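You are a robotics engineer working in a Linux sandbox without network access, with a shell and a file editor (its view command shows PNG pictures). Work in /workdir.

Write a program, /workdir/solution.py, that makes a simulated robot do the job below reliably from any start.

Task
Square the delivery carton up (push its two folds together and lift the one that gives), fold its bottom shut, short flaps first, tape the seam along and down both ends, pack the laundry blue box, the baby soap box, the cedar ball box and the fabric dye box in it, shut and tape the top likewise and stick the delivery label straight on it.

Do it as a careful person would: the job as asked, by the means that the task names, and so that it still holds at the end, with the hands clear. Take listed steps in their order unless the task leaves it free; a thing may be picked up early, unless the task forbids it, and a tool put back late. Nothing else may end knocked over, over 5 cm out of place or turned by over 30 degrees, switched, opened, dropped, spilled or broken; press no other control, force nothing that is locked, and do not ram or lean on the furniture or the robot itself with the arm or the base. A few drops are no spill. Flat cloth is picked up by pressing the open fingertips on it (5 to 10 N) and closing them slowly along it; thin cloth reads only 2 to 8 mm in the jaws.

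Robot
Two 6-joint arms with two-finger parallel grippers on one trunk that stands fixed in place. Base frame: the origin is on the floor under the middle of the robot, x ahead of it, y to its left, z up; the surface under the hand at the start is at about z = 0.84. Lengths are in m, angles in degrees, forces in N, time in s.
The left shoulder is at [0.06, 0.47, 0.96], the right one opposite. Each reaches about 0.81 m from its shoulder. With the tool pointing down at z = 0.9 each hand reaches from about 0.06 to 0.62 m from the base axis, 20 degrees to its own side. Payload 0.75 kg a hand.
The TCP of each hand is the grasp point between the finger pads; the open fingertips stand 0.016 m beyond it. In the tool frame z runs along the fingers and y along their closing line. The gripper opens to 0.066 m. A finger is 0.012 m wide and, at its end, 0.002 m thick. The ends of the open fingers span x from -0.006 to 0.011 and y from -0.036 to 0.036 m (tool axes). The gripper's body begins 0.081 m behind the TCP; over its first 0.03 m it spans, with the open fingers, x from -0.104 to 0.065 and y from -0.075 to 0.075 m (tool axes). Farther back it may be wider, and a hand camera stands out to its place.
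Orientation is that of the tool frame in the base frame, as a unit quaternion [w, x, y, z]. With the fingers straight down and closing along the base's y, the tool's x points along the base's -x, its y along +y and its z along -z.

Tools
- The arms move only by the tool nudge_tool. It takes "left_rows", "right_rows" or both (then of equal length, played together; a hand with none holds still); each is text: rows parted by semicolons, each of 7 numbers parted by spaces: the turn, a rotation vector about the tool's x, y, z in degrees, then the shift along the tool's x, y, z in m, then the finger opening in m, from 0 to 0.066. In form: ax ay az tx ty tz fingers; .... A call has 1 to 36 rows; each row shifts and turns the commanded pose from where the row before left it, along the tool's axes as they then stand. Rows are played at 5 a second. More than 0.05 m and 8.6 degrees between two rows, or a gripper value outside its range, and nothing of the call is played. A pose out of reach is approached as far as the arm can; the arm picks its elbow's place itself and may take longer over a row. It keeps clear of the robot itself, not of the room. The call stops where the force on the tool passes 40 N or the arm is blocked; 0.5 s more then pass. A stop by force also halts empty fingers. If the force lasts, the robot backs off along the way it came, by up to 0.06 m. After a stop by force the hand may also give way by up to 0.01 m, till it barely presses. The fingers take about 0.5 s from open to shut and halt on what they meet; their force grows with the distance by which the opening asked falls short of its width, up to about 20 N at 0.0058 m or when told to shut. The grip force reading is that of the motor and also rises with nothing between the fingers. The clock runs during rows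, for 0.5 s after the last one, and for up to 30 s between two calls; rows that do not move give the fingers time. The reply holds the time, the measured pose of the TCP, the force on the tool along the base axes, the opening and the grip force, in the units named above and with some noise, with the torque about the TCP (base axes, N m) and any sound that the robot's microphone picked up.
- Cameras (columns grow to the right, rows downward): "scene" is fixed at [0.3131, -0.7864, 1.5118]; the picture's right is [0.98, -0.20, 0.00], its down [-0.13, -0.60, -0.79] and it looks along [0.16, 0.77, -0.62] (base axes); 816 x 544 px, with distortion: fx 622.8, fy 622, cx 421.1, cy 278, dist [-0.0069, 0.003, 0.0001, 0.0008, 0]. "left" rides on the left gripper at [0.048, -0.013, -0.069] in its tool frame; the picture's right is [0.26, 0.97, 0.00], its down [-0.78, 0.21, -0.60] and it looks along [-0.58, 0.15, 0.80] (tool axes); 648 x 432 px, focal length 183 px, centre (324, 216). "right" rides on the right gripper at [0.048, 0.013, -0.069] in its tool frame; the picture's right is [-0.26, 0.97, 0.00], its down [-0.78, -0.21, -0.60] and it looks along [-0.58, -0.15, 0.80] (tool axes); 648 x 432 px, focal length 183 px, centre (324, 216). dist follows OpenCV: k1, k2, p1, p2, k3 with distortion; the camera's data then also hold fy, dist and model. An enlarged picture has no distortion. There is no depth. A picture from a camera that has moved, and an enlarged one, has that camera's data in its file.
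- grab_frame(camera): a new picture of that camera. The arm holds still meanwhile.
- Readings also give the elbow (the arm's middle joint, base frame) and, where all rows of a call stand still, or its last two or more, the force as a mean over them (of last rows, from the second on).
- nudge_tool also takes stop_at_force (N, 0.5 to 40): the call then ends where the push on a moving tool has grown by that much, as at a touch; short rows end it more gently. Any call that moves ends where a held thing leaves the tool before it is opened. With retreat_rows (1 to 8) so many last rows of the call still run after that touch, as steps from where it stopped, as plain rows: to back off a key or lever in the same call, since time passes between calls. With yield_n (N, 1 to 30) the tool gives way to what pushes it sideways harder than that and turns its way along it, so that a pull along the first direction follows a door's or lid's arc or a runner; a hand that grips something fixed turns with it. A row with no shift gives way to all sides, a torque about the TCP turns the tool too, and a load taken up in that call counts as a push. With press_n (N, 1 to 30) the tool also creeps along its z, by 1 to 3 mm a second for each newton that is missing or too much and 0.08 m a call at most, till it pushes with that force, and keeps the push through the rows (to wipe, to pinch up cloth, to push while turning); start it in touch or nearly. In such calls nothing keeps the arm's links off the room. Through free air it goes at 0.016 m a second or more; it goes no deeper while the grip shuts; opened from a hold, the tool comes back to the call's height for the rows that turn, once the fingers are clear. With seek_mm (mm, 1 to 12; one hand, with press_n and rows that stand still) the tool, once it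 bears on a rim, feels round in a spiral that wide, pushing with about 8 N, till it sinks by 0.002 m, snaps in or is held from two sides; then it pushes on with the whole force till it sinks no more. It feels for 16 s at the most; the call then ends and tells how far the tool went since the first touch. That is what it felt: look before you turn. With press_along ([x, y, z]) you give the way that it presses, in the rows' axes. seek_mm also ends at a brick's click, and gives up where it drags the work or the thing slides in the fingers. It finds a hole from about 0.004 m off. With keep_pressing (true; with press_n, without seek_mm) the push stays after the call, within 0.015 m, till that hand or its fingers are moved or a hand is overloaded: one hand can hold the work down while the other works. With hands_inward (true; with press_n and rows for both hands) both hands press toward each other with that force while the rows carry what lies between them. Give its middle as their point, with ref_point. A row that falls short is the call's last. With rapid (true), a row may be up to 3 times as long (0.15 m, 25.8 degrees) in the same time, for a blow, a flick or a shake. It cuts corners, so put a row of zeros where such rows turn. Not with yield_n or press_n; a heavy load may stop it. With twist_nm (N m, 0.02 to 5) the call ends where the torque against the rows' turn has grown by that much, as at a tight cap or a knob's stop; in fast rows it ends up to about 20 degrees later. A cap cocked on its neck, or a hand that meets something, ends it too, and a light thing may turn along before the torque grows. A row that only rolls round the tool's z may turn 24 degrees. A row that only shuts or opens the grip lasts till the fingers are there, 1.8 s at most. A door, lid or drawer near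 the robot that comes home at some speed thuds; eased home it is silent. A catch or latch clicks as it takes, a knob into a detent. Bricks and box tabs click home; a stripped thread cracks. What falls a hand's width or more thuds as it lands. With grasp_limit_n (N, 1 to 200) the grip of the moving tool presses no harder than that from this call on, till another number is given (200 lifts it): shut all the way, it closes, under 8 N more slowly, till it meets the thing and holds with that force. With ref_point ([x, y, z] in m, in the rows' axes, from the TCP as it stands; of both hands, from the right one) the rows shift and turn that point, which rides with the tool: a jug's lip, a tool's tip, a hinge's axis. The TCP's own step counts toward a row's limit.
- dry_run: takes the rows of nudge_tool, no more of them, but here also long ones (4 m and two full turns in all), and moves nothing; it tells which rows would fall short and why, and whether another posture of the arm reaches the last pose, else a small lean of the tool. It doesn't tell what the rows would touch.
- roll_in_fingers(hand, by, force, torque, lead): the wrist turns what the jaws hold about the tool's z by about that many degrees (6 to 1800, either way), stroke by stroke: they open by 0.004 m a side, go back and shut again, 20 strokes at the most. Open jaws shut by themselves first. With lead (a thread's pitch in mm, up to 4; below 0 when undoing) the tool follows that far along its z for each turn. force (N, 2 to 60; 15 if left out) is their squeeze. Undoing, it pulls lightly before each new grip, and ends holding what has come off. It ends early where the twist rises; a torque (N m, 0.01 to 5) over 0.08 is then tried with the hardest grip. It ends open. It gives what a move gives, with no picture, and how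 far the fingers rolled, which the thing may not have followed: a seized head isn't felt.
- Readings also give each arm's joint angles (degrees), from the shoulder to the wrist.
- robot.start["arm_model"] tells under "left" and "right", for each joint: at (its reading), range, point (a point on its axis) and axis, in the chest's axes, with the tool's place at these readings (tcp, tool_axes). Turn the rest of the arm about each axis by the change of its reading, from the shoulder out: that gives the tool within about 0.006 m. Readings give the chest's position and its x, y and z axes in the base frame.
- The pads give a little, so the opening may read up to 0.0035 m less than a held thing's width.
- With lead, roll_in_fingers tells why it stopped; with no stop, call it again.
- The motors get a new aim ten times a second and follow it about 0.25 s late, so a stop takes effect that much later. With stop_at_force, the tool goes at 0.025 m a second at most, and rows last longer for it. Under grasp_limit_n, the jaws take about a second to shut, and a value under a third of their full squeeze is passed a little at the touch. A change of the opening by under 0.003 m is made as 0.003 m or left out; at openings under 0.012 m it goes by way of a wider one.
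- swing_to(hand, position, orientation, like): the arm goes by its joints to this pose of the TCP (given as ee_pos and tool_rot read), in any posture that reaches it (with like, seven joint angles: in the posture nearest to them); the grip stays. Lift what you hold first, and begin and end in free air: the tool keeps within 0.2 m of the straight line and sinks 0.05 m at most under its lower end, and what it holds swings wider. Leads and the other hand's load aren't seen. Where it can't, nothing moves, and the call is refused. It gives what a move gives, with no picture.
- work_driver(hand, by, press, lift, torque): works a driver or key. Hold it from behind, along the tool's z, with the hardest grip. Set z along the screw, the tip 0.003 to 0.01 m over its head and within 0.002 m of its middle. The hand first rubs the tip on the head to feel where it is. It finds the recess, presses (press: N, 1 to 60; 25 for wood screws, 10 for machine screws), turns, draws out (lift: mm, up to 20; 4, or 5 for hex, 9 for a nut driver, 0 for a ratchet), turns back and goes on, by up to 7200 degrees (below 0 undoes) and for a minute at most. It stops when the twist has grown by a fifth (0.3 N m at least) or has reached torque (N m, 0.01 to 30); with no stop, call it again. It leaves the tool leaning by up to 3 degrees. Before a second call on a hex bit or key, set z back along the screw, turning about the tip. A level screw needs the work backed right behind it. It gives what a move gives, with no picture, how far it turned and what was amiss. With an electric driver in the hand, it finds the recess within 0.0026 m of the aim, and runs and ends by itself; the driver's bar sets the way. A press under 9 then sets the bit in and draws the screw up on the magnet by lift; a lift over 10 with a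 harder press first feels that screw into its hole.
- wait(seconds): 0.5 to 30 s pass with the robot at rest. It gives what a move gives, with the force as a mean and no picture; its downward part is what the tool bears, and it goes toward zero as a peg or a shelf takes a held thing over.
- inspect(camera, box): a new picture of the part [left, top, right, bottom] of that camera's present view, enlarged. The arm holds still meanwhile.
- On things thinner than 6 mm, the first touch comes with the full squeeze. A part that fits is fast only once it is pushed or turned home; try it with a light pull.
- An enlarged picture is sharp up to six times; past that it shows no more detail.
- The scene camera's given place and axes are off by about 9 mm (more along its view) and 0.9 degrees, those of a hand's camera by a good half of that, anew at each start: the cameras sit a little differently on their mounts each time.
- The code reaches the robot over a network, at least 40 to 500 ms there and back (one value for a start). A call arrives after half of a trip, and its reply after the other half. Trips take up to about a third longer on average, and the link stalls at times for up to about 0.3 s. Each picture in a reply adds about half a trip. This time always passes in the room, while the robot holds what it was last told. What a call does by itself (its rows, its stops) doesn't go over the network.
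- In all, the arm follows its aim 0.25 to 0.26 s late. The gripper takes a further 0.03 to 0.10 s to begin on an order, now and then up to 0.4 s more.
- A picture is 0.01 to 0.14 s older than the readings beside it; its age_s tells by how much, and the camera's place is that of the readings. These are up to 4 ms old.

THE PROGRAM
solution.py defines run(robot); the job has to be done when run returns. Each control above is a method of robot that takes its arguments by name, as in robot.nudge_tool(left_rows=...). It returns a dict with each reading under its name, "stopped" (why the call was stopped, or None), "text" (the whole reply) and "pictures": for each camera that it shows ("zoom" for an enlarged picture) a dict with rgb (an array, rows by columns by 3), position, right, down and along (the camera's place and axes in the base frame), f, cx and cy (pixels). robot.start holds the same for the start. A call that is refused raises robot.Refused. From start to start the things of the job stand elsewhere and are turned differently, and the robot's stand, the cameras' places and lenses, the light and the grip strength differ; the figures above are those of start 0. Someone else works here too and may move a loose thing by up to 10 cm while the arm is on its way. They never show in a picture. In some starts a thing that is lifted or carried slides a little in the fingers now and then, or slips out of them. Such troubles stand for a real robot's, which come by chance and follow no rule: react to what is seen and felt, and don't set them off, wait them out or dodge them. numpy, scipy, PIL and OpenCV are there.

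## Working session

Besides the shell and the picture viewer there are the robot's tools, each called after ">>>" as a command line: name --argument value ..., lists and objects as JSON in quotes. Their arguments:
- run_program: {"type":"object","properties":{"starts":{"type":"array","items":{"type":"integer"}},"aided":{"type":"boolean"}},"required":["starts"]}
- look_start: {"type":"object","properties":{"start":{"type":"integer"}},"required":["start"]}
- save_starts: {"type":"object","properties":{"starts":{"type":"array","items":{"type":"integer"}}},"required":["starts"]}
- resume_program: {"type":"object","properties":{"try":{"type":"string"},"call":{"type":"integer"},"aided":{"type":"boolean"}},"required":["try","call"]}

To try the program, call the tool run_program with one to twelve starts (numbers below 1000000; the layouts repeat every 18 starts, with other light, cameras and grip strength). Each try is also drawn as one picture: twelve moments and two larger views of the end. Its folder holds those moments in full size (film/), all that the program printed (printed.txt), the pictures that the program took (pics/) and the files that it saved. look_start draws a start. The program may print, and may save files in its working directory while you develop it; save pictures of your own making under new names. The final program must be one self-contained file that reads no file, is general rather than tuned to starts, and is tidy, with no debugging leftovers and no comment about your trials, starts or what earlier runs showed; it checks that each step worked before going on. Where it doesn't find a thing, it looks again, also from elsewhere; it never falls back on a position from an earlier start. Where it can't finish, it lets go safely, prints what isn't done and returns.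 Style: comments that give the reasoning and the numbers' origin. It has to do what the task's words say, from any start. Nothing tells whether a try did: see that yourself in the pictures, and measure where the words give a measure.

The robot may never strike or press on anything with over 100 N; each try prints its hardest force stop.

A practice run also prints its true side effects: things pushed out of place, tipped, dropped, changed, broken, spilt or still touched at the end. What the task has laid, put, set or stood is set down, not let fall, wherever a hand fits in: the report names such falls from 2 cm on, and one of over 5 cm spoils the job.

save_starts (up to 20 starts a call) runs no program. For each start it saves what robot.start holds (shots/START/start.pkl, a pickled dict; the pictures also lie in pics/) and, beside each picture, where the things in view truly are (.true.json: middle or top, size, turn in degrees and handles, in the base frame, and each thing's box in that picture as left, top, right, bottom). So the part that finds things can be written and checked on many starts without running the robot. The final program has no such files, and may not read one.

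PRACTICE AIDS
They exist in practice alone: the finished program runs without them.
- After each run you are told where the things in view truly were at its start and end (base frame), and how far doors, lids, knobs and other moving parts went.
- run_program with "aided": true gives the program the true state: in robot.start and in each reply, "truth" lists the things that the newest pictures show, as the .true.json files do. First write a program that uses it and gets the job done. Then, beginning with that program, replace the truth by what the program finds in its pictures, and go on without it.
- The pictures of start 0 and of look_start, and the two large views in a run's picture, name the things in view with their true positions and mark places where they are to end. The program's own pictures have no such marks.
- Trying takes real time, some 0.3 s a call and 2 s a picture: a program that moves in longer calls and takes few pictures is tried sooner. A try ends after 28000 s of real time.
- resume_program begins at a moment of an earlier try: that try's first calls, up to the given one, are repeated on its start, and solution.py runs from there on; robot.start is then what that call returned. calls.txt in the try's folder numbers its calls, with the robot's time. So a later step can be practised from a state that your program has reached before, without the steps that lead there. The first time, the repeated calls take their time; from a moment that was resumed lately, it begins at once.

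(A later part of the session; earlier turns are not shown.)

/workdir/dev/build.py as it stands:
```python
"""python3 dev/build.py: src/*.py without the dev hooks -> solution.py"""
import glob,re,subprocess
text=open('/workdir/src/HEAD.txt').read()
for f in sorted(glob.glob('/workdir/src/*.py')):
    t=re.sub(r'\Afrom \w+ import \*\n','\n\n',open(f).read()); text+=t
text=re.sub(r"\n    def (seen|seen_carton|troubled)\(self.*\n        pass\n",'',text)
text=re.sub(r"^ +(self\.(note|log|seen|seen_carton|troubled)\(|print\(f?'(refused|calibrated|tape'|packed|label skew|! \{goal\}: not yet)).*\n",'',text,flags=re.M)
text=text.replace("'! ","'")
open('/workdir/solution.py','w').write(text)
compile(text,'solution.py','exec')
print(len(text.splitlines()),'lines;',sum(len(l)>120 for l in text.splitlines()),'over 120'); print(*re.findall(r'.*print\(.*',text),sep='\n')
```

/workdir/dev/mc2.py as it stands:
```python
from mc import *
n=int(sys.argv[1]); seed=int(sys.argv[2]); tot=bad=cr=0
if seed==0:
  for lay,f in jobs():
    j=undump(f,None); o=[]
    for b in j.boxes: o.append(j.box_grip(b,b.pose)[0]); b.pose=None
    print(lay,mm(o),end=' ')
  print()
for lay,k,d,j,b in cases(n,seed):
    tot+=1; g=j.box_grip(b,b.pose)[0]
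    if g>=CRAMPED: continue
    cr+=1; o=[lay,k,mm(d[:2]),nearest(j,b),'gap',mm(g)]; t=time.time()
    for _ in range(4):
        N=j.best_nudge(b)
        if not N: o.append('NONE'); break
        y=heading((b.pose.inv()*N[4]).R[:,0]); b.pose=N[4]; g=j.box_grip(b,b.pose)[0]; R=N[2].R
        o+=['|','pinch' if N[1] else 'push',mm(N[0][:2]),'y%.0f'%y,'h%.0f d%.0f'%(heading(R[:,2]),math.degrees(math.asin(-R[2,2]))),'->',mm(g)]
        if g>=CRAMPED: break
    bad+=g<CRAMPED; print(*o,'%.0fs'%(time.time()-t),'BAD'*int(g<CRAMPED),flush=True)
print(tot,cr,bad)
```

```bash
cd /workdir; cat src/h_look.py
```

```text
from f_calibrate import *
# ---------------------------------------------------------------- looking

PLATFORM = span((-0.3, 0.2), (-0.7, 0.7), (0.7, 0.833))  # what the arms stand on
WORK_AREA = vec(0.47, -0.1, TABLE)  # the middle of what both hands reach; the search for the carton starts here
CAMERA = vec(0.048, 0, -0.069)  # where a hand's camera rides, but for 13 mm to the side
IN_JAWS = vec(8, 1.5, 8, 1.5, 8, 1.5)  # how a held thing may sit off, in tool axes: the jaws fix it along their line
HELD_DOWN = vec(8, 8, 3, 2, 2, 2)  # how the carton may slide and tip under the hands
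LYING_STILL = vec(15, 15, 0.5, 0.1, 0.1, 8)  # how far a thing on the table may be from its guess: mm and degrees


class Looking:
    def blocks(self, without=None):
        """Everything that stands in the room, as far as it is known."""
        return np.concatenate([self.room, self.things(without)])

    def things(self, without=None, carried=False):
        known = [thing for thing in (self.carton, self.gun, self.label, self.feeder, *self.boards, *self.boxes)
                 if thing and thing.pose and thing is not without and (carried or not thing.holder)]
        return np.concatenate([np.zeros((0, 8, 3))] + [thing.blocks() for thing in known])

    def travel(self, arm, pose, grip=None, like=None):
        if grip is not None and grip != arm.grip:
            self.rig.move({arm: float(grip)})
        for tries_left in (2, 1, 0):
            try:
                return travel(self.rig, arm, pose, self.blocks(), like, self.held[arm.name])
            except Stopped:
                if not tries_left:
                    raise

    def rest(self, arm):
        """Fold the arm up at its own side, out of the other one's way and of the scene camera's view."""
        q = vec(15 * arm.side, -25, 110, 0, 70, 0)
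        self.travel(arm, arm.forward(q), None if arm.load else OPEN, q)

    def shot(self, camera):
        return View(self.rig.take(self.robot.grab_frame(camera=camera))['pictures'][camera], self.rig, camera)

    def watch(self, arm, point, distance, swerve=0, dip=45):
        """Take a picture of a point from about that far, from the arm's own side or `swerve` degrees round."""
        other = self.rig.arms[arm is self.left]
        blocks = np.concatenate([self.blocks(), other.solid(other.q)])
        toward = heading(point - arm.shoulder) + swerve
        for more, steeper, round_ in itertools.product((0, 0.05, 0.1, 0.18), (0, -12, 12, -24), (0, -20, 20)):
            # The free part of the picture is centred 14 degrees off the fingers' direction.
            eye = Pose(point, aim(toward + round_, dip + steeper)).ahead(-distance - more)
            pose = eye * Pose(R=rot_y(14)) * Pose(-CAMERA)
            q = arm.posture(pose, vec(0, 0, 90, 0, 0, 0))
            if (q is not None and arm.stretch(pose) < REACH and abs(q[4]) > 10
                    and gap_to(arm, q, blocks, self.held[arm.name]) > 0.035):
                if norm(pose.p - arm.pose.p) > 0.015 or np.abs(q - arm.q).max() > 6 or arm.grip < OPEN:
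                    self.travel(arm, pose, None if arm.load else OPEN, q)
                break
        return self.shot(arm.name)

    def find_flat_carton(self):
        """Find the flat carton, and calibrate the arms and the cameras on it."""
        rig = self.rig
        for swerve in (0, 25, -25):
            views = [self.watch(arm, WORK_AREA, 0.42, swerve * arm.side, 50) for arm in rig.arms] + [self.shot('scene')]
            start = vec(WORK_AREA[0], WORK_AREA[1] + WIDE / 2, 0)
            motion = sweep_for(views, flat_blocks(start), ['tan'], 0.24, range(-24, 25, 8), step=0.012)[0]
            found = motion * on_table(start)
            place = vec(*found.p[:2], heading(found.R[:, 0]))
            self.carton = lying(found, 2)
            views = []
            for arm, other in (rig.arms, rig.arms[::-1]):
                self.rest(other)
                if arm is self.left:
                    self.rest(arm)
                    views.append(self.shot('scene'))
                for q in calibration_postures(arm, self.carton.pose.p, self.blocks()):
                    self.travel(arm, arm.forward(q), like=q)
                    views.append(self.shot(arm.name))
            place, agreement = calibrate(rig, views, place)
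            rig.take({})
            for arm in rig.arms:
                arm.q_goal, arm.goal = arm.q, arm.pose
            self.carton = lying(on_table(place), 2)
            print('calibrated', place, np.round(agreement, 2))
            if min(np.sort(agreement[1:10])[2], np.sort(agreement[10:])[2]) > 0.75:
                return views
        raise Trouble('the flat carton was not found')

    def fit_thing(self, thing, views, guess, spread=LYING_STILL, frame=Pose()):
        """The pose near a guess, both in the axes of `frame`, that agrees best with the views, and how well it does."""
        def pose(values):
            return nudged(values, guess.p) * guess

        values, agreement = fit(views, lambda values: (frame * pose(values))(thing.shape), np.zeros(6), spread,
                                thing.colours, self.things(thing, True), step=min(0.008, thing.size[1] / 10))
        return pose(values), agreement

    def support(self, point):
        """The height of the table, or of the board, under a point."""
        over = [board for board in self.boards if board.pose
                and (np.abs(board.pose.inv()(point)[:2]) < board.size[:2] / 2).all()]
        return TABLE + BOARD * bool(over)

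    def search(self, thing, views, guess, reach, turns, enough=0.6):
        """Look for a thing up to `reach` from a guess on the table, and note its pose. Returns its agreement, or 0."""
        pose, agreement = self.fit_thing(thing, views, guess)
        if agreement < enough + 0.2:
            for motion in sweep_for(views, guess(thing.shape), thing.colours, reach, turns, self.things(thing, True),
                                    min(0.008, thing.size[1] / 8))[:5]:
                pose, agreement = max((pose, agreement), self.fit_thing(thing, views, motion * guess),
                                      key=lambda pair: pair[1])
                if agreement > enough + 0.25:
                    break
        self.seen(thing, views, pose, agreement)
        if agreement > enough:
            thing.pose = pose
        return agreement * (agreement > enough)

    def survey(self):
        """Find everything on the table."""
        views = self.find_flat_carton()
        flat = self.carton.blocks()
        (near, right, _), (far, left, _) = flat.min((0, 1)), flat.max((0, 1))
        top = span((0, 1), (-1.5, 1.5), (-0.001, 0))[None]
        (self.table_edge, self.table_slant), _ = fit(
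            [view for view in views if view.pose.p[0] > near], lambda values: on_table((values[0], 0, values[1]))(top),
            vec(near - 0.04, 0), vec(0.05, 1), ['white'], flat, (70, 25, 8, 4), step=0.02)
        corners = (self.table_edge, right - 0.35), (far + 0.1, left + 0.35)
        if not any(self.find_things(views, corners, swerve) for swerve in (0, 30, -30)):
            raise Trouble('not all the things of the job were found')
        table = on_table((self.table_edge, 0, self.table_slant))(span((0, 0.8), (-0.9, 0.9), (-0.14, 0)))
        # The instruction sheet leans away behind the carton; the hands keep out of that wedge.
        sheet = Pose((far + 0.09, (left + right) / 2, TABLE), rot_y(30))(span((0, 0.2), (-0.25, 0.2), (0, 0.35)))
        self.room = np.array([PLATFORM, table, sheet])

    def find_things(self, views, corners, swerve):
        """Look closely where the views show the gun's and the goods' colours. Tells whether all things are found."""
        def find(thing, pictures, guess, reach, turns, enough=0.6):
            return thing.pose or self.search(thing, pictures, guess, reach, turns, enough)

        roll = spot(views, ['tape'], *corners, TABLE + 0.05, 0.1)
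        goods = np.mean([spot(views, box.colours, *corners, TABLE + 0.035, 0.04) for box in self.boxes], 0)
        of_gun = [self.watch(self.right, roll - 0.07 * X, 0.3, swerve + more, dip) for more, dip in ((0, 75), (45, 60))]
        self.rest(self.right)
        of_goods = [self.watch(self.left, goods + 0.02 * X, 0.3, swerve + more, dip)
                    for more, dip in ((30, 55), (-15, 70))]
        views += of_gun + of_goods
        scene, level = views[:1], TABLE + BOARD
        gun = Pose(vec(*(roll - ROLL)[:2], level + self.gun.size[2] / 2))
        found = [find(self.gun, of_gun, gun, 0.04, range(-40, 41, 10))]
        for box in self.boxes:
            guess = Pose(spot(of_goods, box.colours, *corners, level + box.size[2] / 2, 0.04))
            found.append(find(box, of_goods + scene, guess, 0.02, range(0, 180, 15)))
        # The label feeder stands behind the goods, and the label lies on it, 25 mm nearer than its middle.
        guess = Pose(spot(views, ['dark'], goods[:2] - (0, 0.15), goods[:2] + (0.3, 0.15), level + FEEDER[2] / 2, 0.1))
        found.append(find(self.feeder, of_goods + scene, guess, 0.05, range(-20, 21, 10), 0.35))
        guess = (self.feeder.pose or guess) * Pose((-0.025, 0, FEEDER[2] / 2))
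        found.append(find(self.label, of_goods + scene, guess, 0.04, range(-10, 11, 5), 0.5))
        for board, middle, pair in zip(self.boards, (gun.p, goods + 0.09 * X), (of_gun, of_goods)):
            found.append(find(board, pair + scene, Pose(vec(*middle[:2], level)), 0.06, range(-20, 21, 5), 0.4))
        return all(found)

    def see(self, thing, arm, distance=0.24, dip=65):
        """Find a thing that lies on the table anew; someone may have moved it by 0.1 m. Looks from three sides."""
        views, middle = [], thing.pose(thing.shape).mean((0, 1))
        for swerve, reach, enough in ((0, 0.02, 0.6), (35, 0.12, 0.6), (-35, 0.12, 0.45)):
            views.append(self.watch(arm, middle, distance + abs(swerve) / 400, swerve, dip))
            if self.search(thing, views[-2:], thing.pose, reach, range(-45, 46, 15), enough):
                return
        raise Trouble(f'the {thing.name} was not found')

    def stays(self, thing, arm, within=0.004, enough=0.62):
        """From where the hand is now, just before it takes a thing: is that still where it was seen?"""
        before = thing.pose
        return self.search(thing, [self.shot(arm.name)], before, 0.01, (0,), enough) and np.abs(
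            thing.pose(thing.shape) - before(thing.shape)).max() < within

    def shots(self, *cameras):
        return [self.shot(camera) for camera in cameras]

    def see_held(self, thing, views):
        """Measure how a thing sits in the jaws. It may have slid down between them, or swung about their line."""
        hand = thing.holder.pose
        spread = IN_JAWS * (1 if thing is self.gun else vec(1, 1, 1, 3, 1, 3))  # a box is held at the fingertips only
        down = unit((hand.R.T @ -Z) * (1, 0, 1))
        pose, agreement = thing.in_hand, 0
        for slide, swing in itertools.product((0, 0.015, 0.03), (0, 18, -18, 36, -36, 54, -54)):
            guess = (thing.in_hand + down * slide).turned(swing * Y, thing.pinch)
            found, score = self.fit_thing(thing, views, guess, spread, hand)
            if score > agreement + 0.08:
                pose, agreement = found, score
            if agreement > 0.65:
                break
        self.seen(thing, views, hand * pose, agreement)
        if agreement > 0.5:
            thing.in_hand = pose
            self.held[thing.holder.name] = pose(edge_points(thing.parts, 0.03))
        return agreement > 0.5

    def fit_carton(self, views, guess, spread=LYING_STILL):
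        taped = guess.flaps[BOTTOM].max() > 45
        place = place_of(guess) if guess.lies else guess.pose

        def model(values):
            pose = nudged(values[:6], place.p) * place
            return lying(pose, values[6]) if guess.lies else Carton(pose, values[6], [guess.flaps[BOTTOM], values[7:]])

        prior = np.r_[np.zeros(6), guess.shear, guess.flaps[TOP]]
        spread = np.r_[spread, 0.3 if taped or guess.shear < 5 else 8, [10] * 4]
        values, agreement = fit(views, lambda values: model(values).blocks(), prior, spread, guess.colours,
                                self.things(self.carton, True), (20, 10, 5, 3))
        return model(values), agreement

    def find_carton(self, views, guesses, enough):
        """The carton that agrees best with the views, from guesses of which the likeliest comes first.

        If none agrees well enough where it is guessed, each is also tried up to 0.12 m and 30 degrees from there."""
        carton, agreement = guesses[0], 0
        for moved in (False, True):
            for guess in guesses if agreement < enough else ():
                motions = (sweep_for(views, guess.blocks(), guess.colours, 0.12, range(-30, 31, 10))[:2] if moved
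                           else [Pose()])
                for motion in motions:
                    found, score = self.fit_carton(views, Carton(motion * guess.pose, guess.shear, guess.flaps))
                    if score > agreement + 0.04:
                        carton, agreement = found, score
        carton, agreement = self.fit_carton(views, carton)
        # Of two flaps that were pushed together, one may have stayed behind.
        differ = np.abs(guesses[-1].flaps - carton.flaps) > 20
        for wall in np.flatnonzero(differ[TOP] & ~differ[BOTTOM].any()):
            mixed = carton.copy()
            mixed.flaps[TOP, wall] = guesses[-1].flaps[TOP, wall]
            found, score = self.fit_carton(views, mixed)
            if score > agreement and self.evidence(views, found) > self.evidence(views, carton) + 20:
                carton, agreement = found, score
        self.seen_carton(views, carton, agreement)
        return carton, agreement

    def evidence(self, views, carton):
        """How many more points of the outline lie on an edge than not. Unlike in their share, hiding earns nothing."""
        others = self.things(self.carton, True)
        outlines = [Outline(view, carton.blocks(), others).match(carton.colours, 3) for view in views]
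        return sum(2 * (np.abs(outline.misses(outline.points)) < 1.5).sum() - len(outline.at) for outline in outlines)

    def short_flap_angle(self, views, wall):
        """A folded short flap is not on the carton's outline, but its edge shows bright against the dark inside."""
        carton, angles = self.carton, np.arange(56, 112)
        edge = [[(x, FLAP + beyond, 0) for x in np.linspace(-0.06, 0.06, 13)] for beyond in (-0.003, 0.003)]
        points = np.array([carton.flap(wall, angle)(edge) for angle in angles])
        contrast, in_the_way = 0, np.delete(carton.blocks(), (3 * RIGHT + 2, 3 * LEFT + 2), 0)
        for view in views:
            seen = view.sees(points.reshape(-1, 3), in_the_way).reshape(points.shape[:-1]).all(1)
            bright = np.log(view.sample(view.pixels(points)).mean(-1) + 20)
            contrast = contrast + (seen * np.clip(bright[:, 0] - bright[:, 1], -0.6, 0.6)).sum(1)
        return angles[gaussian_filter1d(contrast, 1.5).argmax()] if contrast.max() > 4 else carton.flaps[TOP, wall]

    def see_carton(self, *others):
        """Draw both hands back, and find the carton's place and its folds from them. `others` is how else it may be."""
        newest = []
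        for swerve in (0, 25, -25):
            middle, older = self.carton.blocks().mean((0, 1)), newest
            newest = [self.watch(arm, middle, 0.36, swerve, 45) for arm in self.rig.arms if not arm.load]
            newest.append(self.shot('scene'))
            views = older[:-1] + newest  # no older ones, which might show it before someone moved it
            carton, agreement = self.find_carton(views, [self.carton, *others], 0.72)
            if agreement > 0.6:
                self.carton = carton
                for wall in (RIGHT, LEFT):
                    if carton.flaps[TOP, wall] > 72 and carton.flaps[TOP, [FAR, NEAR]].max() < 25:
                        carton.flaps[TOP, wall] = self.short_flap_angle(views, wall)
                return
        raise Trouble('the carton was not found as it should be')

    def carton_stays(self):
        """From where the hands are now, just before they touch the carton: is it still where it was seen?"""
        carton, agreement = self.find_carton(self.shots('left', 'right', 'scene'), [self.carton], 0.55)
        # From so near, with the hands in the way, a corner may seem up to 10 mm off.
        if agreement > 0.55 and np.abs(carton.blocks()[::3] - self.carton.blocks()[::3]).max() > 0.015:
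            self.carton = carton
            raise Trouble('the carton has been moved')

    def track_carton(self):
        """While the left hand holds the carton's lid down: follow how it has slid or tipped. Returns the views."""
        views = self.shots('left', 'scene')
        carton, agreement = self.fit_carton(views, self.carton, HELD_DOWN)
        self.seen_carton(views, carton, agreement)
        if agreement < 0.4:
            raise Trouble('the carton is no longer under the left hand')
        if agreement > 0.6:
            self.carton.pose = carton.pose
        self.steer = np.zeros(3)  # what the roller has been steered by so far is now in the carton's pose
        return views

    def carry(self, arm, thing, mass, pinch=TIP):
        """Note that the hand now holds the thing, at that z of the tool. The jaws have squared and centred it."""
        seat = arm.pose.inv() * thing.pose
        seat = seat.turned(np.degrees(np.cross(seat.R[:, 1], Y)) * np.sign(seat.R[1, 1]), pinch * Z)
        thing.holder, thing.in_hand, thing.pinch = arm, seat - Y * seat(thing.handle)[1], pinch * Z
        arm.load = (mass, thing.in_hand.p, arm.opening)
        self.held[arm.name] = thing.in_hand(edge_points(thing.parts, 0.03))

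    def let_go(self, thing):
        arm = thing.holder
        thing.pose, thing.holder = arm.pose * thing.in_hand, None
        arm.load, self.held[arm.name] = None, ()

    def set_down(self, thing, place, opening, like=None):
        """Lay a held thing on the table, as it has been seen to sit in the jaws."""
        rig, arm = self.rig, thing.holder
        low = place * thing.in_hand.inv()
        self.travel(arm, low + 0.09 * Z, like=like)
        rig.move({arm: low + 0.025 * Z}, speed=0.08)
        rig.settle(arm)
        rig.move({arm: low}, speed=0.03)
        self.let_go(thing)
        thing.pose = place
        rig.move({arm: [opening, low + 0.11 * Z]}, speed=0.08)

    def seen_carton(self, views, carton, agreement):
        pass

    def seen(self, thing, views, pose, agreement):
        pass
```

```bash
cd /workdir; cat src/n_tape.py
```

```text
from m_close import *
# ---------------------------------------------------------------- taping

TAIL = LID - 0.052  # the roller goes this far down the end walls; the tape then reaches 60 mm down
LANES = -0.002, -0.01  # where the roller runs, from the seam toward the robot
FROM_ABOVE = vec(0, 0, 90, 0, 90, 0)  # the right arm's posture over the lying gun
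GUN_DEPTH = 0.053  # how far below the handle's axis the TCP is, when the handle lies at the fingers' roots


def gun_at(roller, seam, lean):
    """The gun with its roller at a point, for taping toward the heading `seam`; at lean 0 its handle is upright."""
    ahead = rot_z(seam) @ X
    x, y = -cosd(lean) * Z - sind(lean) * ahead, sind(lean) * Z - cosd(lean) * ahead
    R = np.column_stack([x, y, np.cross(x, y)])
    return Pose(roller - R @ ROLLER, R)


def twisted(gun, force, give):
    """The gun turned about the grip by `give` degrees per N m of its own weight and of a force on its roller."""
    grip, axis = gun(HANDLE), gun.R[:, 2]
    torque = np.cross(gun(ROLLER) - grip, force) + np.cross(gun((0.02, 0, 0)) - grip, -1.7 * Z)
    return gun.turned(give * axis * (axis @ torque), grip)


def tape_contrast(views, carton, side):
    """How much redder than the card beside it the seam shows, every 4 mm: on the lid (side 0) or down an end wall.

    In log(red/green), tape differs from card by 0.08 in deep shade and by 0.2 in the light."""
    spots = ([(side * END, LID - drop) for drop in np.arange(0.008, 0.053, 0.004)] if side
             else [(x, LID) for x in np.arange(0.008 - END, END - 0.007, 0.004)])
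    across = np.outer((0.008, 0.012, 0.016, 0.036, 0.044, 0.052), (-1, 1)).ravel()  # the tape is 48 mm wide
    points = carton.pose([[(x, y, z) for y in across] for x, z in spots])
    normal = carton.pose.R @ (side * X if side else Z)
    contrast, sharpness = np.zeros((2, len(views), len(spots)))
    for index, view in enumerate(views):
        if unit(view.pose.p - points[0, 0]) @ normal > 0.3:
            pixels = view.pixels(points)
            rgb = view.sample(pixels)
            tint = np.log(rgb + 4) @ vec(1, -1, 0)
            usable = view.sees(points.reshape(-1, 3)).reshape(tint.shape).all(1) & (rgb[:, 0, 1] < 0.96 * view.ceiling)
            contrast[index] = np.median(tint[:, :6], 1) - np.median(tint[:, 6:], 1)
            sharpness[index] = np.linalg.norm(np.gradient(pixels[:, 0], axis=0), axis=1) * usable
    # Glare may hide the tape from one camera; a blurred view may hide a gap.
    return np.where(sharpness > sharpness.max(0) / 2, contrast, -1).max(0)[sharpness.any(0)]


class Taping:
    """Takes the tape gun, tapes the seam that faces up, and lays the gun down."""

    def over_handle(self, gun, along, depth):
        """The right tool over the handle of the lying gun, its TCP that far below the handle's axis."""
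        return Pose(gun((along, HANDLE[1], -depth)), aim(heading(gun.R[:, 0]), 90))

    def reach_for_gun(self, along, depth, above, opening):
        """Bring the right hand over the lying gun's handle, and see from there that it has not been moved."""
        for _ in range(4):
            self.travel(self.right, self.over_handle(self.gun.pose, along, depth) + above * Z, opening, FROM_ABOVE)
            if self.stays(self.gun, self.right, 0.006, 0.4):  # the red handle hardly shows against a red floor
                self.gun_home = self.gun_home or self.gun.pose
                return self.over_handle(self.gun.pose, along, depth)
            self.see(self.gun, self.right, 0.3, 75)
        raise Trouble('the tape gun does not stay where it was seen')

    def slide_gun(self, goal):
        """Take the lying gun's handle between the fingertips and slide it over its board."""
        rig, right = self.rig, self.right
        start, end = self.reach_for_gun(-0.052, 0.004, 0.08, OPEN), self.over_handle(goal, -0.052, 0.004)
        rig.move({right: start + 0.035 * Z}, speed=0.08)
        rig.settle(right)
        rig.move({right: start}, speed=0.06)
        rig.settle(right)
        rig.move({right: 0.0}, hold=2)
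        rig.move({right: end}, speed=0.06)
        rig.move({right: [0.05, end + 0.07 * Z]})
        self.gun.pose = goal
        self.see(self.gun, right, 0.3, 75)

    def overhanging(self, y):
        """The gun at that y, lying with the place where it is held 27 mm out over the table's edge.

        Where its handle would then touch the right arm's foot, it lies up to 45 mm to one side."""
        point = vec(self.table_edge - y * sind(self.table_slant) - 0.027 - HANDLE[0], y, 0)
        ahead, aside, _ = point + HANDLE_END - self.right.shoulder
        lacking = math.sqrt(max((FOOT + 0.014) ** 2 - ahead ** 2, 0)) - abs(aside)
        point += Y * math.copysign(np.clip(lacking, 0, 0.045), aside)
        return Pose(point + Z * (self.support(point + ROLL) + self.gun.size[2] / 2))

    def take_gun(self):
        """Between the fingertips the gun would swing down. So its handle is drawn out over the table's edge and
        taken at the fingers' roots, where it lies against the hand."""
        rig, right, gun = self.rig, self.right, self.gun
        self.see(gun, right, 0.3, 75)
        for _ in range(3):
            goal = self.overhanging(gun.pose.p[1])
            if abs(gun.pose(HANDLE)[0] - goal(HANDLE)[0]) < 0.008 and abs(heading(gun.pose.R[:, 0])) < 12:
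                break
            self.slide_gun(goal)
        deep = self.reach_for_gun(HANDLE[0], GUN_DEPTH, 0.125, OPEN)
        rig.move({right: (deep + 0.03 * Z, 0.05)}, speed=0.08)
        rig.settle(right)
        rig.move({right: deep}, speed=0.04)
        rig.settle(right, tries=1)
        rig.move({right: 0.0}, hold=3)
        if not 0.007 < right.opening < 0.017:
            raise Trouble("the gun's handle is not between the fingers' roots")
        self.carry(right, gun, 0.2, -GUN_DEPTH)
        rig.move({right: deep + 0.12 * Z}, speed=0.06)
        self.show_gun()
        self.check_gun()

    def show_gun(self):
        """The gun can slide and swing in the plane of the jaws, which the left camera sees from the side.

        Once it has slid, its nose hangs up to 0.1 m lower, and has to clear the carton all the same."""
        height = 1.2 if self.gun_has_slid() else 1.13
        self.travel(self.right, Pose(self.carton.pose.p * (0, 1, 0) + (0.27, -0.13, height), aim(0, 90)))
        self.watch(self.left, (self.right.pose * self.gun.in_hand).p, 0.26, -15, 5)
        self.see_held(self.gun, self.shots('left', 'scene'))

    def find_gun(self):
        """Look for the gun under the place where it left the hand."""
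        gun = self.gun
        height = self.support(gun.pose(ROLL)) + gun.size[2] / 2
        gun.pose = Pose(vec(*gun.pose.p[:2], height), rot_z(heading(gun.pose.R[:, 0])))
        self.see(gun, self.right, 0.3, 75)

    def gun_has_slid(self):
        """The fingers toe in, so the jaws are forced open as the handle slides toward their tips."""
        return self.right.opening > self.right.load[2] + 0.002 or abs(self.gun.in_hand.R[2, 0]) > sind(9)

    def check_gun(self):
        if self.gun_has_slid():
            raise Trouble('the gun has slid in the jaws')

    def gun_has_shifted(self):
        """Over the carton the cameras see the gun to about 5 mm only, so just a larger change is believed."""
        before = self.gun.in_hand
        self.see_held(self.gun, self.track_carton())
        if norm(self.gun.in_hand(ROLLER) - before(ROLLER)) < 0.009:
            self.gun.in_hand = before
        return self.gun.in_hand is not before

    def lay_gun(self, y):
        self.set_down(self.gun, self.overhanging(y), 0.05, FROM_ABOVE)

    def put_gun_back(self):
        if not self.gun.holder and abs(self.gun.pose.p[1] - self.gun_home.p[1]) > 0.06:
            self.take_gun()  # it cannot be slid up onto its board
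        if self.gun.holder:
            self.lay_gun(self.gun_home.p[1])
        self.slide_gun(self.gun_home)

    def is_gun_back(self):
        return np.abs(self.gun.blocks() - self.gun_home(self.gun.parts)).max() < 0.025

    def hold_lid(self, along):
        """The left fingers come down astride the seam and hold both long flaps shut."""
        carton, rig, left = self.carton, self.rig, self.left

        def at(angle, dip):
            point = carton.flap(NEAR, angle)((along, 0.056, CARD / 2))
            _, half, z = carton.pose.inv()(point)
            pose = tip(carton.pose((along, 0, z + 0.004)), aim(carton.seam - 180, dip))
            return left.pressing(pose, -Z * np.interp(angle, (52, 90), (0, 19))), min(OPEN, max(2 * half - 0.004, 0.03))

        dip = next((dip for dip in range(50, 30, -4) if left.stretch(at(45, dip)[0] + 0.025 * Z) < REACH), 30)
        self.travel(left, at(45, dip)[0] + 0.025 * Z, OPEN)
        self.carton_stays()
        rig.settle(left)
        rig.move({left: [at(angle, dip) for angle in sweep(50, 90)]}, speed=0.06, hold=1)
        if carton.pose.inv()(left.pose.ahead(TIP).p)[2] > LID + 0.014:
            raise Trouble('the long flaps do not shut')
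        carton.flaps[TOP] = 90

    def roller(self, x, z, facing, lean, force):
        """The right tool's pose with the roller pressing on the carton at (x, z) of its seam's plane.

        `facing` is the surface's direction: -90 the right wall, 0 the lid, 90 the left wall. The gun twists about
        the grip by 8 degrees per N m, wrist and pads together, and the arm gives by 1 mm for 0.8 N."""
        carton = self.carton
        normal = carton.pose.R @ vec(sind(facing), 0, cosd(facing))
        gun = gun_at(carton.pose((x, self.lane, z)) + normal * ROLLER_RADIUS, carton.seam, lean)
        pose = twisted(gun, normal * force, -8) * self.gun.in_hand.inv() - normal * force / 800
        if facing > 0:  # each degree of skew spares the arm 5 mm of its reach
            return pose.turned(np.clip((self.right.stretch(pose) - REACH + 0.025) / 0.005, 0, 9) * Z, gun(ROLLER))
        # Over the lid the wrist is bent backward. Where it would be nearly straight, its last joint would run into
        # its stop, so there the gun is skewed the other way.
        skewed = [pose.turned(-skew * Z, gun(ROLLER)) for skew in (range(22) if facing == 0 else ())]
        return next((at for at in skewed for q in self.right.postures(at) if q[4] < 0 and q[3] > 20 and q[5] < 155),
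                    pose)

    def over_the_top(self, start, end):
        """Postures from one call of `roller` to another, across the place where the wrist is straight.

        Keeping the gun upright there would spin the forearm into its stop. So the forearm and the wrist go evenly
        from the one value to the other, and the gun may lean sideways meanwhile; its roller keeps to its way."""
        right, ahead = self.right, self.carton.pose.R[:, 0]
        first, last = (next((q for q in right.postures(self.roller(*station)) if q[4] * side > 0), None)
                       for station, side in ((start, 1), (end, -1)))
        if first is None or last is None:
            raise Trouble('the gun cannot be brought round the first edge')
        point, postures = self.gun.in_hand(ROLLER), []
        for share in np.linspace(0, 1, 14):
            wanted, q = self.roller(*(vec(*start) + share * (vec(*end) - start))), first + share * (last - first)

            def miss(change):
                pose = right.forward(q + np.insert(change, 3, (0, 0)))
                spin = turn_of(pose.R @ wanted.R.T)
                clear = unit(Z - ahead) * 0.025 * math.radians(norm(spin))  # a roller that leans dips one rim
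                return [*(pose(point) - wanted(point) - clear) * 1000, spin @ np.cross(Z, ahead)]

            postures.append(q + np.insert(least_squares(miss, np.zeros(4)).x, 3, (0, 0)))
        return postures

    def roll(self, x, z, facing, lean, force, tries=4, speed=0.05):
        """Move the roller on to a place, steering it by the joints' readings.

        The force readings are all friction. How hard the roller presses shows in how far the soft arm is held
        back, and it goes deeper till that is right."""
        right, carton = self.right, self.carton
        normal = carton.pose.R @ vec(sind(facing), 0, cosd(facing))
        for _ in range(tries):
            self.rig.move({right: self.roller(x, z, facing, lean, force) + self.steer}, speed=speed)
            is_at, sent_to = ((pose * self.gun.in_hand)(ROLLER) for pose in (right.pose, right.goal))
            miss = (carton.pose((x, self.lane, z)) + normal * ROLLER_RADIUS
                    - twisted(right.pose * self.gun.in_hand, normal * force, 3)(ROLLER))
            if norm(is_at - sent_to) > 0.028:
                raise Trouble('the roller is caught')
            if force:
                sunk = miss @ normal
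                lever = np.cross(is_at - right.pose.p, normal) @ right.pose.R[:, 2]
                lacking = force * (1 / 800 + math.radians(4.9) * lever ** 2) - (is_at - sent_to) @ normal
                # Deeper than this the roller has slipped off the lid's edge, or is pushing the carton away.
                deepest = 0.008 if not facing and abs(x) > END - 0.02 else 0.014
                miss = miss - normal * (sunk + (lacking if sunk < deepest else 0))
            self.steer = np.clip(self.steer + 0.7 * miss, -0.02, 0.02)
            if norm(miss) < 0.003:
                break

    def press_tape(self, places, rips=1, again=None):
        """Roll over some places and listen: the tape rips off its roll for every 20 mm that stick.

        It sticks only within 15 mm of the seam, and the gun tends to creep toward the hand between the jaws. So if
        too few rips are heard, the roller is lifted, and set on harder and in the other lane: at the same places,
        or at those given."""
        wanted, way, more = self.rig.heard['rip'] + rips, places, 0
        for tries_left in (2, 1, 0):
            try:
                for index, (*place, force) in enumerate(way):
                    self.roll(*place, force + more, *((2, 0.035) if index else (6, 0.025)))
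                if self.rig.heard['rip'] >= wanted or not tries_left:
                    return
                more = 1.5
            except Stopped:  # far out, the push and the joints' friction together may read as 40 N
                if not tries_left:
                    raise
                more = -1
            self.lift_roller(*way[-1])
            self.lane = LANES[0] if self.gun_has_shifted() else sum(LANES) - self.lane
            way = again or places
            self.lift_roller(*way[0])

    def tape_along(self, places):
        """Roll on in steps of 10 mm. A rip comes with every second one, and is overdue at the third."""
        silent = []
        for place in places:
            heard, silent = self.rig.heard['rip'], silent + [place]
            self.press_tape([place], len(silent) == 3, silent)
            if self.rig.heard['rip'] > heard or len(silent) == 3:
                silent = []

    def lift_roller(self, x, z, facing, lean, _):
        self.roll(x + 0.006 * sind(facing), z + 0.006 * cosd(facing), facing, lean, 0, tries=2)

    def tape(self, aside):
        """One strip up the right wall, along the seam and down the left wall; the gun is then laid at y = aside."""
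        self.take_gun()
        self.hold_lid(0.072)
        self.in_one_piece = False
        self.tape_first_wall()
        # The tails of the two seams overlap. There the tape may catch on the other one and be cut, which does no harm.
        snaps = self.rig.heard['snap']
        self.tape_lid()
        self.tape_last_wall()
        in_one_piece = self.rig.heard['snap'] == snaps
        self.tape_tail()
        self.strips, self.in_one_piece = self.strips + 1, in_one_piece
        self.cut_tape()
        self.lay_gun(aside)

    def is_taped(self):
        # A shut flap is seen to 11 degrees; a loose one rests below 65.
        if self.carton.flaps[TOP, [FAR, NEAR]].min() < 76:
            return False
        if not (self.in_one_piece and self.shows_tape()):
            if self.strips < 3:
                return False
            print('! Even after three strips, the tape does not show everywhere.')
        self.strips = 0
        return True

    def tape_first_wall(self):
        self.lane = LANES[0]
        self.travel(self.right, self.roller(-END - 0.05, LID + 0.01, -90, -48, 0), like=vec(0, 0, 90, 90, 60, 110))
        self.check_gun()
        self.gun_has_shifted()
        self.roll(-END - 0.01, TAIL, -90, -55, 0)
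        lower, tail, middle, upper, edge = [(-END, z, -90, -55, 6.5)
                                            for z in (TAIL - 0.008, TAIL, LID - 0.031, LID - 0.014, LID - 0.006)]
        self.press_tape([tail, middle], 2, [lower, middle])
        self.track_carton()  # the roller tips it by up to 3 degrees
        self.press_tape([upper], 1, [edge])

    def tape_lid(self):
        carton, rig, left, right = self.carton, self.rig, self.left, self.right
        heard, start, end = rig.heard['rip'], (-END - 0.002, LID, -70, -35, 0), (-END + 0.006, LID + 0.005, 0, 30, 0)
        rig.move({right: self.roller(*start)}, speed=0.06)
        rig.follow({right: self.over_the_top(start, end)})
        self.track_carton()  # if the tape's pull had tipped it, it has now dropped back
        self.roll(*end)
        # It has to stick right at the first edge, or it is cut there. The long flaps end 7 mm short of the last one.
        places = [(x, LID, 0, np.interp(x, (-END, -0.03, END), (31, 12, 31)), 6)
                  for x in np.linspace(0.008 - END, END - 0.014, 22)]
        self.press_tape(places[:1], rig.heard['rip'] == heard)
        self.tape_along(places[1:9])
        # The tape holds the flaps now. The left hand makes way and holds the carton beside the tape,
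        # because the tape's pull would tip it over.
        beside = self.beside_seam()
        rig.move({left: [left.pose + carton.pose.R @ vec(0.02, 0, 0.012), (beside + 0.02 * Z, 0.0)]}, speed=0.08)
        rig.settle(left)
        rig.move({left: [beside, left.pressing(beside, -14 * Z)]}, speed=0.05)
        self.track_carton()
        self.tape_along(places[9:])
        self.track_carton()

    def beside_seam(self):
        return tip(self.carton.pose((0.09, -0.064, LID + 0.005)), aim(self.carton.seam - 222, 21))

    def tape_last_wall(self):
        self.roll(END, LID + 0.005, 15, 50, 0, tries=1)
        self.roll(END + 0.004, LID + 0.003, 55, 75, 0, tries=1)
        # Set on any higher, the roller would climb back onto the edge.
        places = [(END, LID - drop, 90, 85, 5.5) for drop in (0.022, 0.013, 0.032)]
        self.lift_roller(*places[0])
        self.press_tape(places, 2)

    def tape_tail(self):
        middle, tail, lower = [(END, LID - drop, 90, 85, 5.5) for drop in (0.032, 0.049, 0.055)]
        self.press_tape([tail], 1, [middle, lower])
        self.lift_roller(*tail)

    def cut_tape(self):
        """The blade cuts the tape once the gun is about 0.1 m from where it last stuck. Then the left hand lets go."""
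        carton, rig, left, right = self.carton, self.rig, self.left, self.right
        off = self.roller(END, TAIL, 90, 85, 0)
        rig.move({right: [off + carton.pose.R @ vec(*step) for step in ((0.014, 0.025, 0.02), (0.018, 0.07, 0.135))]},
                 speed=0.08)
        beside = self.beside_seam()
        rig.move({left: [beside + 0.015 * Z, beside + carton.pose.R @ vec(0.05, -0.01, 0.04)]})

    def shows_tape(self):
        """Whether the tape shows along the seam and down both ends, without a gap."""
        carton = self.carton
        views = self.shots('left', 'right', 'scene')
        views.append(self.watch(self.right, carton.pose((-END, 0, LID - 0.03)), 0.24, 55, 30))
        self.log('tape', views, carton, carton, None)
        print('tape', *[np.round(np.percentile(tape_contrast(views, carton, side), (0, 50)) * 100) for side in (-1, 0, 1) if len(tape_contrast(views, carton, side))])
        return all((tape_contrast(views, carton, side) < 0.045).sum() < 2 for side in (-1, 0, 1))
```

```bash
cd /workdir; nproc; python3 dev/build.py; cd dev; (for s in 0 1 2; do timeout 560 python3 mc2.py 3 $s > /tmp/mc_$s.txt 2>&1 & done; wait); tail -n 30 /tmp/mc_0.txt /tmp/mc_1.txt /tmp/mc_2.txt | cut -c1-260
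```

```text
2
2640 lines; 0 over 120
            print('Even after three strips, the tape does not show everywhere.')
            print(f'{goal}: {trouble}')
                print(f'get clear: {trouble}')
            print(f'Not everything is back in its place, because {trouble}.')
        print(f'Stopped, because {trouble}. Not done: {", ".join(step[0] for step in steps)}.')
        print(f'The arms are not folded up, because {trouble}.')
==> /tmp/mc_0.txt <==
0 [13  6 15  9] 1 [13  6 15  9] 2 [13  6 12  9] 3 [13  6 12  9] 4 [13  6 15  9] 5 [13  6 12  9] 6 [13  6 12  9] 7 [13  6 15  9] 8 [13  6 15  9] 9 [13  6 15  9] 10 [13  6 12  9] 11 [13  6 15  9] 12 [13  6 15  9] 13 [13  6 15  9] 14 [13  6 15  9] 15 [13  6 12  9
2 0 [ 50 -22] (16, 'baby') gap -5 | pinch [-21  21] y0 h-74 d53 -> 13 6s 
7 1 [49 22] (16, 'feeder') gap -5 | push [-29 -39] y12 h-56 d50 -> 2 | pinch [-12  59] y-0 h-62 d53 -> 8 12s 
7 1 [ 35 -30] (30, 'feeder') gap -4 | push [30  0] y-11 h-36 d50 -> -16 NONE 2s BAD
14 0 [ 51 -55] (7, 'baby') gap -6 | pinch [ 1 60] y-0 h-83 d34 -> -5 | pinch [ 1 30] y-0 h-91 d55 -> 13 12s 
14 1 [43 -3] (30, 'feeder') gap -5 | push [-30 -39] y20 h-26 d50 -> 6 5s 
17 1 [-25  17] (17, 'fabric') gap 1 | pinch [30  0] y-0 h-91 d55 -> 7 5s 
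17 1 [ 24 -32] (44, 'feeder') gap -4 | push [24 16] y2 h-66 d50 -> -6 | push [-16 -24] y11 h-54 d50 -> -1 | pinch [-12  59] y-0 h-28 d74 -> 4 6s 
54 7 1

==> /tmp/mc_1.txt <==
0 1 [ 38 -12] (30, 'feeder') gap -5 | push [-16 -25] y6 h-54 d50 -> 5 4s 
1 1 [-30 -10] (12, 'fabric') gap -4 | pinch [22 21] y0 h-141 d74 -> 9 3s 
2 1 [52 83] (17, 'feeder') gap 2 | pinch [-21  22] y0 h-74 d53 -> 11 11s 
2 1 [55 49] (14, 'feeder') gap -4 | push [-28  40] y-12 h24 d50 -> 4 6s 
4 0 [ 59 -70] (11, 'feeder') gap -9 | push [-16 -24] y16 h-90 d35 -> -9 | push [  8 -29] y7 h-74 d50 -> -6 NONE 3s BAD
4 1 [ 25 -43] (54, 'feeder') gap -5 | push [40 29] y-26 h-35 d50 -> -1000 NONE 1s BAD
5 1 [ 57 -50] (15, 'feeder') gap -4 NONE 0s BAD
8 1 [-20  48] (20, 'cedar') gap 2 | pinch [21 21] y0 h-106 d53 -> 8 8s 
8 1 [-35   0] (6, 'fabric') gap -6 | push [ 16 -24] y-14 h-25 d50 -> 0 | pinch [ 7 29] y-0 h-104 d80 -> 5 7s 
11 1 [60 10] (11, 'feeder') gap -10 | push [-30 -39] y26 h-26 d50 -> -5 | push [ -4 -29] y11 h-65 d50 -> 0 | pinch [-35  49] y-0 h-5 d74 -> 8 14s 
11 1 [32 33] (36, 'feeder') gap -5 | push [-16 -24] y14 h-91 d50 -> 6 8s 
54 11 3

==> /tmp/mc_2.txt <==
0 1 [60 39] (6, 'feeder') gap -10 | push [-28 -40] y26 h-89 d50 -> -5 | pinch [-27  53] y-0 h-71 d34 -> 7 9s 
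3 1 [-37  24] (6, 'fabric') gap -1 | pinch [30  0] y0 h-90 d80 -> 10 10s 
5 0 [-31 -11] (11, 'cedar') gap -4 | push [ 16 -24] y-16 h-90 d50 -> 4 7s 
6 1 [61 -7] (7, 'feeder') gap -10 | push [-29 -40] y26 h-54 d50 -> -4 | push [29 -4] y15 h-39 d50 -> -3 | pinch [-20  23] y0 h-32 d53 -> 1 | pinch [-39  45] y0 h-49 d55 -> 10 12s 
6 1 [55 17] (13, 'feeder') gap -5 | push [-29 -40] y20 h-24 d50 -> -4 | pinch [-27  12] y-0 h-52 d53 -> 6 10s 
7 1 [40  2] (25, 'feeder') gap -5 | push [-29 -39] y12 h-56 d50 -> 5 6s 
8 1 [41 25] (31, 'feeder') gap -6 | push [-29 -40] y12 h-55 d50 -> 6 8s 
12 1 [38 54] (35, 'feeder') gap -5 | pinch [-21  21] y-0 h-90 d35 -> 10 10s 
12 1 [ 28 -26] (45, 'feeder') gap -4 | push [ 24 -16] y15 h-65 d50 -> -4 | push [19 22] y-15 h-51 d50 -> -6 | push [ 24 -16] y9 h-35 d50 -> -6 NONE 4s BAD
12 1 [30 -7] (43, 'feeder') gap -5 | push [-16 -24] y6 h-55 d50 -> 2 | pinch [-6 60] y-0 h-68 d53 -> 7 7s 
15 1 [47 -4] (21, 'feeder') gap -5 | push [-29 -40] y20 h-54 d50 -> 2 | pinch [-21  56] y-0 h-52 d53 -> 9 5s 
17 1 [-31  82] (9, 'cedar') gap -7 | pinch [30  0] y-0 h89 d80 -> 11 5s 
54 12 1
```

```bash
cd /workdir; cat dev/job.py | head -150; cat dev/drv.py
```

```text
"""dev: the real Job, with every look compared with the truth and logged"""
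from rec import *
import builtins
_print=builtins.print
def _p(*a,**k):
    with open('log.txt','a') as f: _print(re.sub(r' +',' ',' '.join(map(str,a))).replace('[ ','['),file=f)
mm=lambda v,n=0:(np.asarray(v)*1000).round(n).astype(float if n else int)
def fake(T): return type('r',(),{'reply':{'truth':list(T.values())}})()
STEPS='survey open square short crease long tape turn spread pack1 pack2 pack3 pack4 short2 top tape2 home label end'.split()
class Dev(Job):
    real=True; table_slant=-.65; cheat=False; verbose=False
    def __init__(s,robot):
        Job.__init__(s,robot); s.T={}
    def refusals(s,robot): return open('log.txt').read().count('refused') if os.path.exists('log.txt') else 0
    def T_(s,views=()):
        T={}
        for v in views: T.update(v.truth)
        T.update(truth(s.rig)); return T
    def shot(s,c):
        v=Job.shot(s,c); s.T.update(v.truth); return v
    def troubled(s):
        import traceback; print('  at call',s.robot._n,' < '.join(f'{f.name}:{f.lineno}' for f in traceback.extract_tb(sys.exc_info()[2])[::-1]))
        dump(s,'trouble_%03d.pkl'%s.robot._n,s.rig); s.troubles=getattr(s,'troubles',0)+1
        if s.troubles>s.patience: raise SystemError('enough')
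    patience=6
    def find_flat_carton(s):
        V=Job.find_flat_carton(s)
        if s.T:
            t=tmodel(fake(s.T)); G=place_of(s.carton)*place_of(t).inv(); p=place_of(t).p; R=rot_z(heading(G.R[:,0]))
            s.rig.gauge=G=Pose(G(p)*(1,1,0)+p*Z-R@p,R)
            for v in V: v.truth={k:h._gauged(t,G) for k,t in v.truth.items()}
            print('gauge',mm(G(p)-p),round(heading(R[:,0]),1),[a.error.round(1).tolist() for a in s.rig.arms])
        s.log('cal',V); return V
    def log(s,tag,views,*more):
        os.makedirs('looks',exist_ok=True); dump((s,views,*more),'looks/%03d_%s.pkl'%(s.robot._n,tag.replace(' ','_')),s.rig)
    def true_pose(s,thing,views=()):
        T=s.T_(views); t=T.get({'tape gun':'red tape gun'}.get(thing.name,thing.name))
        if not t: return None,None
        if thing is s.gun and thing.holder:
            P=s.right.pose.inv(); c=P(t['centre']); u=unit(c-P(t['handles'][0])-.0165*Y); w=unit(np.cross(u,Y)); return s.right.pose*Pose(c,np.column_stack([u,np.cross(w,u),w])),t
        yaw=t['yaw']+(90 if thing.name[-4:] in('abel','eder','oard') else 0)
        return Pose(vec(*t['centre'])+Z*BOARD/2*thing.name.endswith('board'),rot_z(yaw)),t
    def seen(s,thing,views,pose,agreement):
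        P,t=s.true_pose(thing,views); o=[pose.p]
        if P and thing is s.gun and thing.holder:
            I=s.right.pose.inv(); piv=lambda p:'%.1f'%math.degrees(math.asin((I*p).R[2,0])); s.true_in_hand=I*P
            o=['roller err',mm(I(pose(ROLLER))-I(P(ROLLER))),'piv',piv(pose),'true',piv(P),mm((I*P).p)]
        elif P: o=['err',mm(pose.p-P.p,1),'yaw %.1f'%wrap(heading(pose.R[:,0])-heading(P.R[:,0]),180)]+(['tilt',t['tilt']] if t['tilt'] else [])
        print(f'[{s.robot._n}] see',thing.name.split()[-1 if thing.name[-1]!='x' else 0],'held'*bool(thing.holder),'%.2f'%agreement,*o)
        s.log(thing.name+'_held'*bool(thing.holder),views,thing,pose,P)
    def see_held(s,thing,cams):
        s.true_in_hand=None; ok=Job.see_held(s,thing,cams)
        if s.cheat and thing is s.gun and s.true_in_hand: thing.in_hand=s.true_in_hand
        return ok
    def true_carton(s,views=()):
        T=s.T_(views)
        if not T: return None
        t=s.rig.tc=tmodel(fake(T),getattr(s.rig,'tc',None)); return t if t is None or t.lies else canon(t,s.carton.seam)
    def seen_carton(s,views,c,agreement):
        t=s.true_carton(views); d=lambda a:str(np.round(a).astype(int)).replace('  ',' ')
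        print(f'[{s.robot._n}] see carton %.2f'%agreement,mm(c.pose.p),'s %.0f sh %.0f'%(c.seam,c.shear),d(c.flaps[1]),*(['err',mm(c.pose.p-t.pose.p,1),'%.1f %.1f'%(wrap(c.seam-t.seam),c.shear-t.shear),d(c.flaps[1]-t.flaps[1])] if t else []))
        s.log('carton',views,s.carton,c,t)
    def note(s,tag):
        t=s.true_carton() if s.verbose else None
        if t: print('  ',tag,f'n={s.robot._n}','dC',mm(t.pose.p-s.carton.pose.p),'ds %.0f sh %.0f'%(wrap(t.seam-s.carton.seam),t.shear),t.flaps[1].round().astype(int),*['%s%s op%.0f'%(a.name[0],mm(a.pose.p-a.goal.p),a.opening*1000) for a in s.rig.arms],*heard(s.rig))
    def look(s,tag):
        if not s.verbose or not s.T: return
        c=s.true_carton(); R=s.right; P,_=s.true_pose(s.gun); P=P or R.pose*s.gun.in_hand; Ci=s.carton.pose.inv()
        print('  ',*mm((tag[0],tag[1]-LID)),'dC',mm((Ci*c.pose).p),'ro',mm(c.pose.inv()(P(ROLLER))-LID*Z),'miss',mm(Ci.R@tag[3]),'st',mm(Ci.R@s.steer),'piv%.0f'%math.degrees(math.asin((R.pose.inv()*P).R[2,0])),*[x[7:] for x in heard(s.rig)])
    def tl(s,tag):
        t=truth(s.rig).get('label'); Ci=s.carton.pose.inv()
        if s.verbose: print('  ',tag,t and (mm(Ci(t['centre'])-LID*Z),'yaw %.0f'%wrap(t['yaw']-90-s.carton.seam,180),t['tilt']),'tips',*[mm(Ci(a.pose.ahead(TIP).p)-LID*Z) for a in s.rig.arms],*heard(s.rig))
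def go(robot,first='survey',last='end',src=None,**kw):
    """src: run folder whose state before step `first` is taken up"""
    import traceback; builtins.print=_p
    if src: j=undump(f'/workdir/runs/{src}/before_{first}.pkl',robot); j.rig.take(robot.start)
    else: j=Dev(robot)
    vars(j).update(kw); t=time.time(); j.rig.job=j
    for name in STEPS[STEPS.index(first):STEPS.index(last)+1]:
        dump(j,f'before_{name}.pkl',j.rig); print(f'== {name} call {robot._n} t={time.time()-t:.0f} made {robot._n-1-j.refusals(robot)}')
        try: j.survey() if name=='survey' else j.clear_away() if name=='end' else j.achieve(*j.steps()[STEPS.index(name)-1])
        except Trouble as e: print('TROUBLE',e,'call',robot._n); j.troubled(); _print('TROUBLE',name,e); return j
    if name!='end': dump(j,f'before_{STEPS[STEPS.index(name)+1]}.pkl',j.rig)
    print('== finished call',robot._n,'made',robot._n-1-j.refusals(robot)); return j
def at_call(j,run,n):
    """put the arms of an undumped job where they were at that call"""
    for l in open(f'/workdir/runs/{run}/texts.txt'):
        if l.startswith(f'#{n} '):
            for a in j.rig.arms:
                g=eval(re.search(a.name+r'_joint angles: (\[.*?\])',l)[1]); a.read=vec(*g[:2],*g[3:])*a.signs; a.q=a.q_goal=a.read+a.error; a.pose=a.goal=a.forward(a.q); a.grip=a.opening=float(re.search(a.name+r'_opening: ([\d.]+)',l)[1])
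def graft(robot,src,step):
    """take up the state of another run of the same start, wherever the arms are now"""
    builtins.print=_p
    j=undump(f'/workdir/runs/{src}/before_{step}.pkl',robot); j.rig.take(robot.start); j.rig.job=j
    for a in j.rig.arms: a.grip=a.opening; j.rig.adopt(a)
    return j
"""python3 dev/drv.py STEP [LAST] [RUN] [k=v...]: writes solution.py that resumes before STEP of the newest run that has it; prints the resume arguments"""
import sys,glob,os,re
A=[a for a in sys.argv[1:] if '=' not in a]; kw=''.join(', '+a for a in sys.argv[1:] if '=' in a)
step=A[0]; last=next((a for a in A[1:] if not a[0].isdigit()),'end'); run=next((a for a in A[1:] if a[0].isdigit()),'')
src=''
if step!='survey':
    d=os.path.dirname(sorted(glob.glob(f'/workdir/runs/{run}*/before_{step}.pkl'))[-1]); src=os.path.basename(d)
    txt=open(d+('/log.txt' if os.path.exists(d+'/log.txt') else '/printed.txt')).read(); m=re.search(rf'== {step} call (\d+)',txt) or re.search(r'== finished call (\d+)',txt); ref=txt[:m.start()].count('refused')
    base=re.search(r'#base (\d+)',open(d+'/solution.py').read()); n=int(m[1])-1-ref+(int(base[1]) if base else 0)
    print(f'resume try={src} call={n}')
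else: n=0
open('/workdir/solution.py','w').write(f"import sys; sys.path.insert(0,'/workdir/dev')  #base {n}\nfrom job import *\ndef run(robot): go(robot,{step!r},{last!r},src={src!r}{kw})\n")
```

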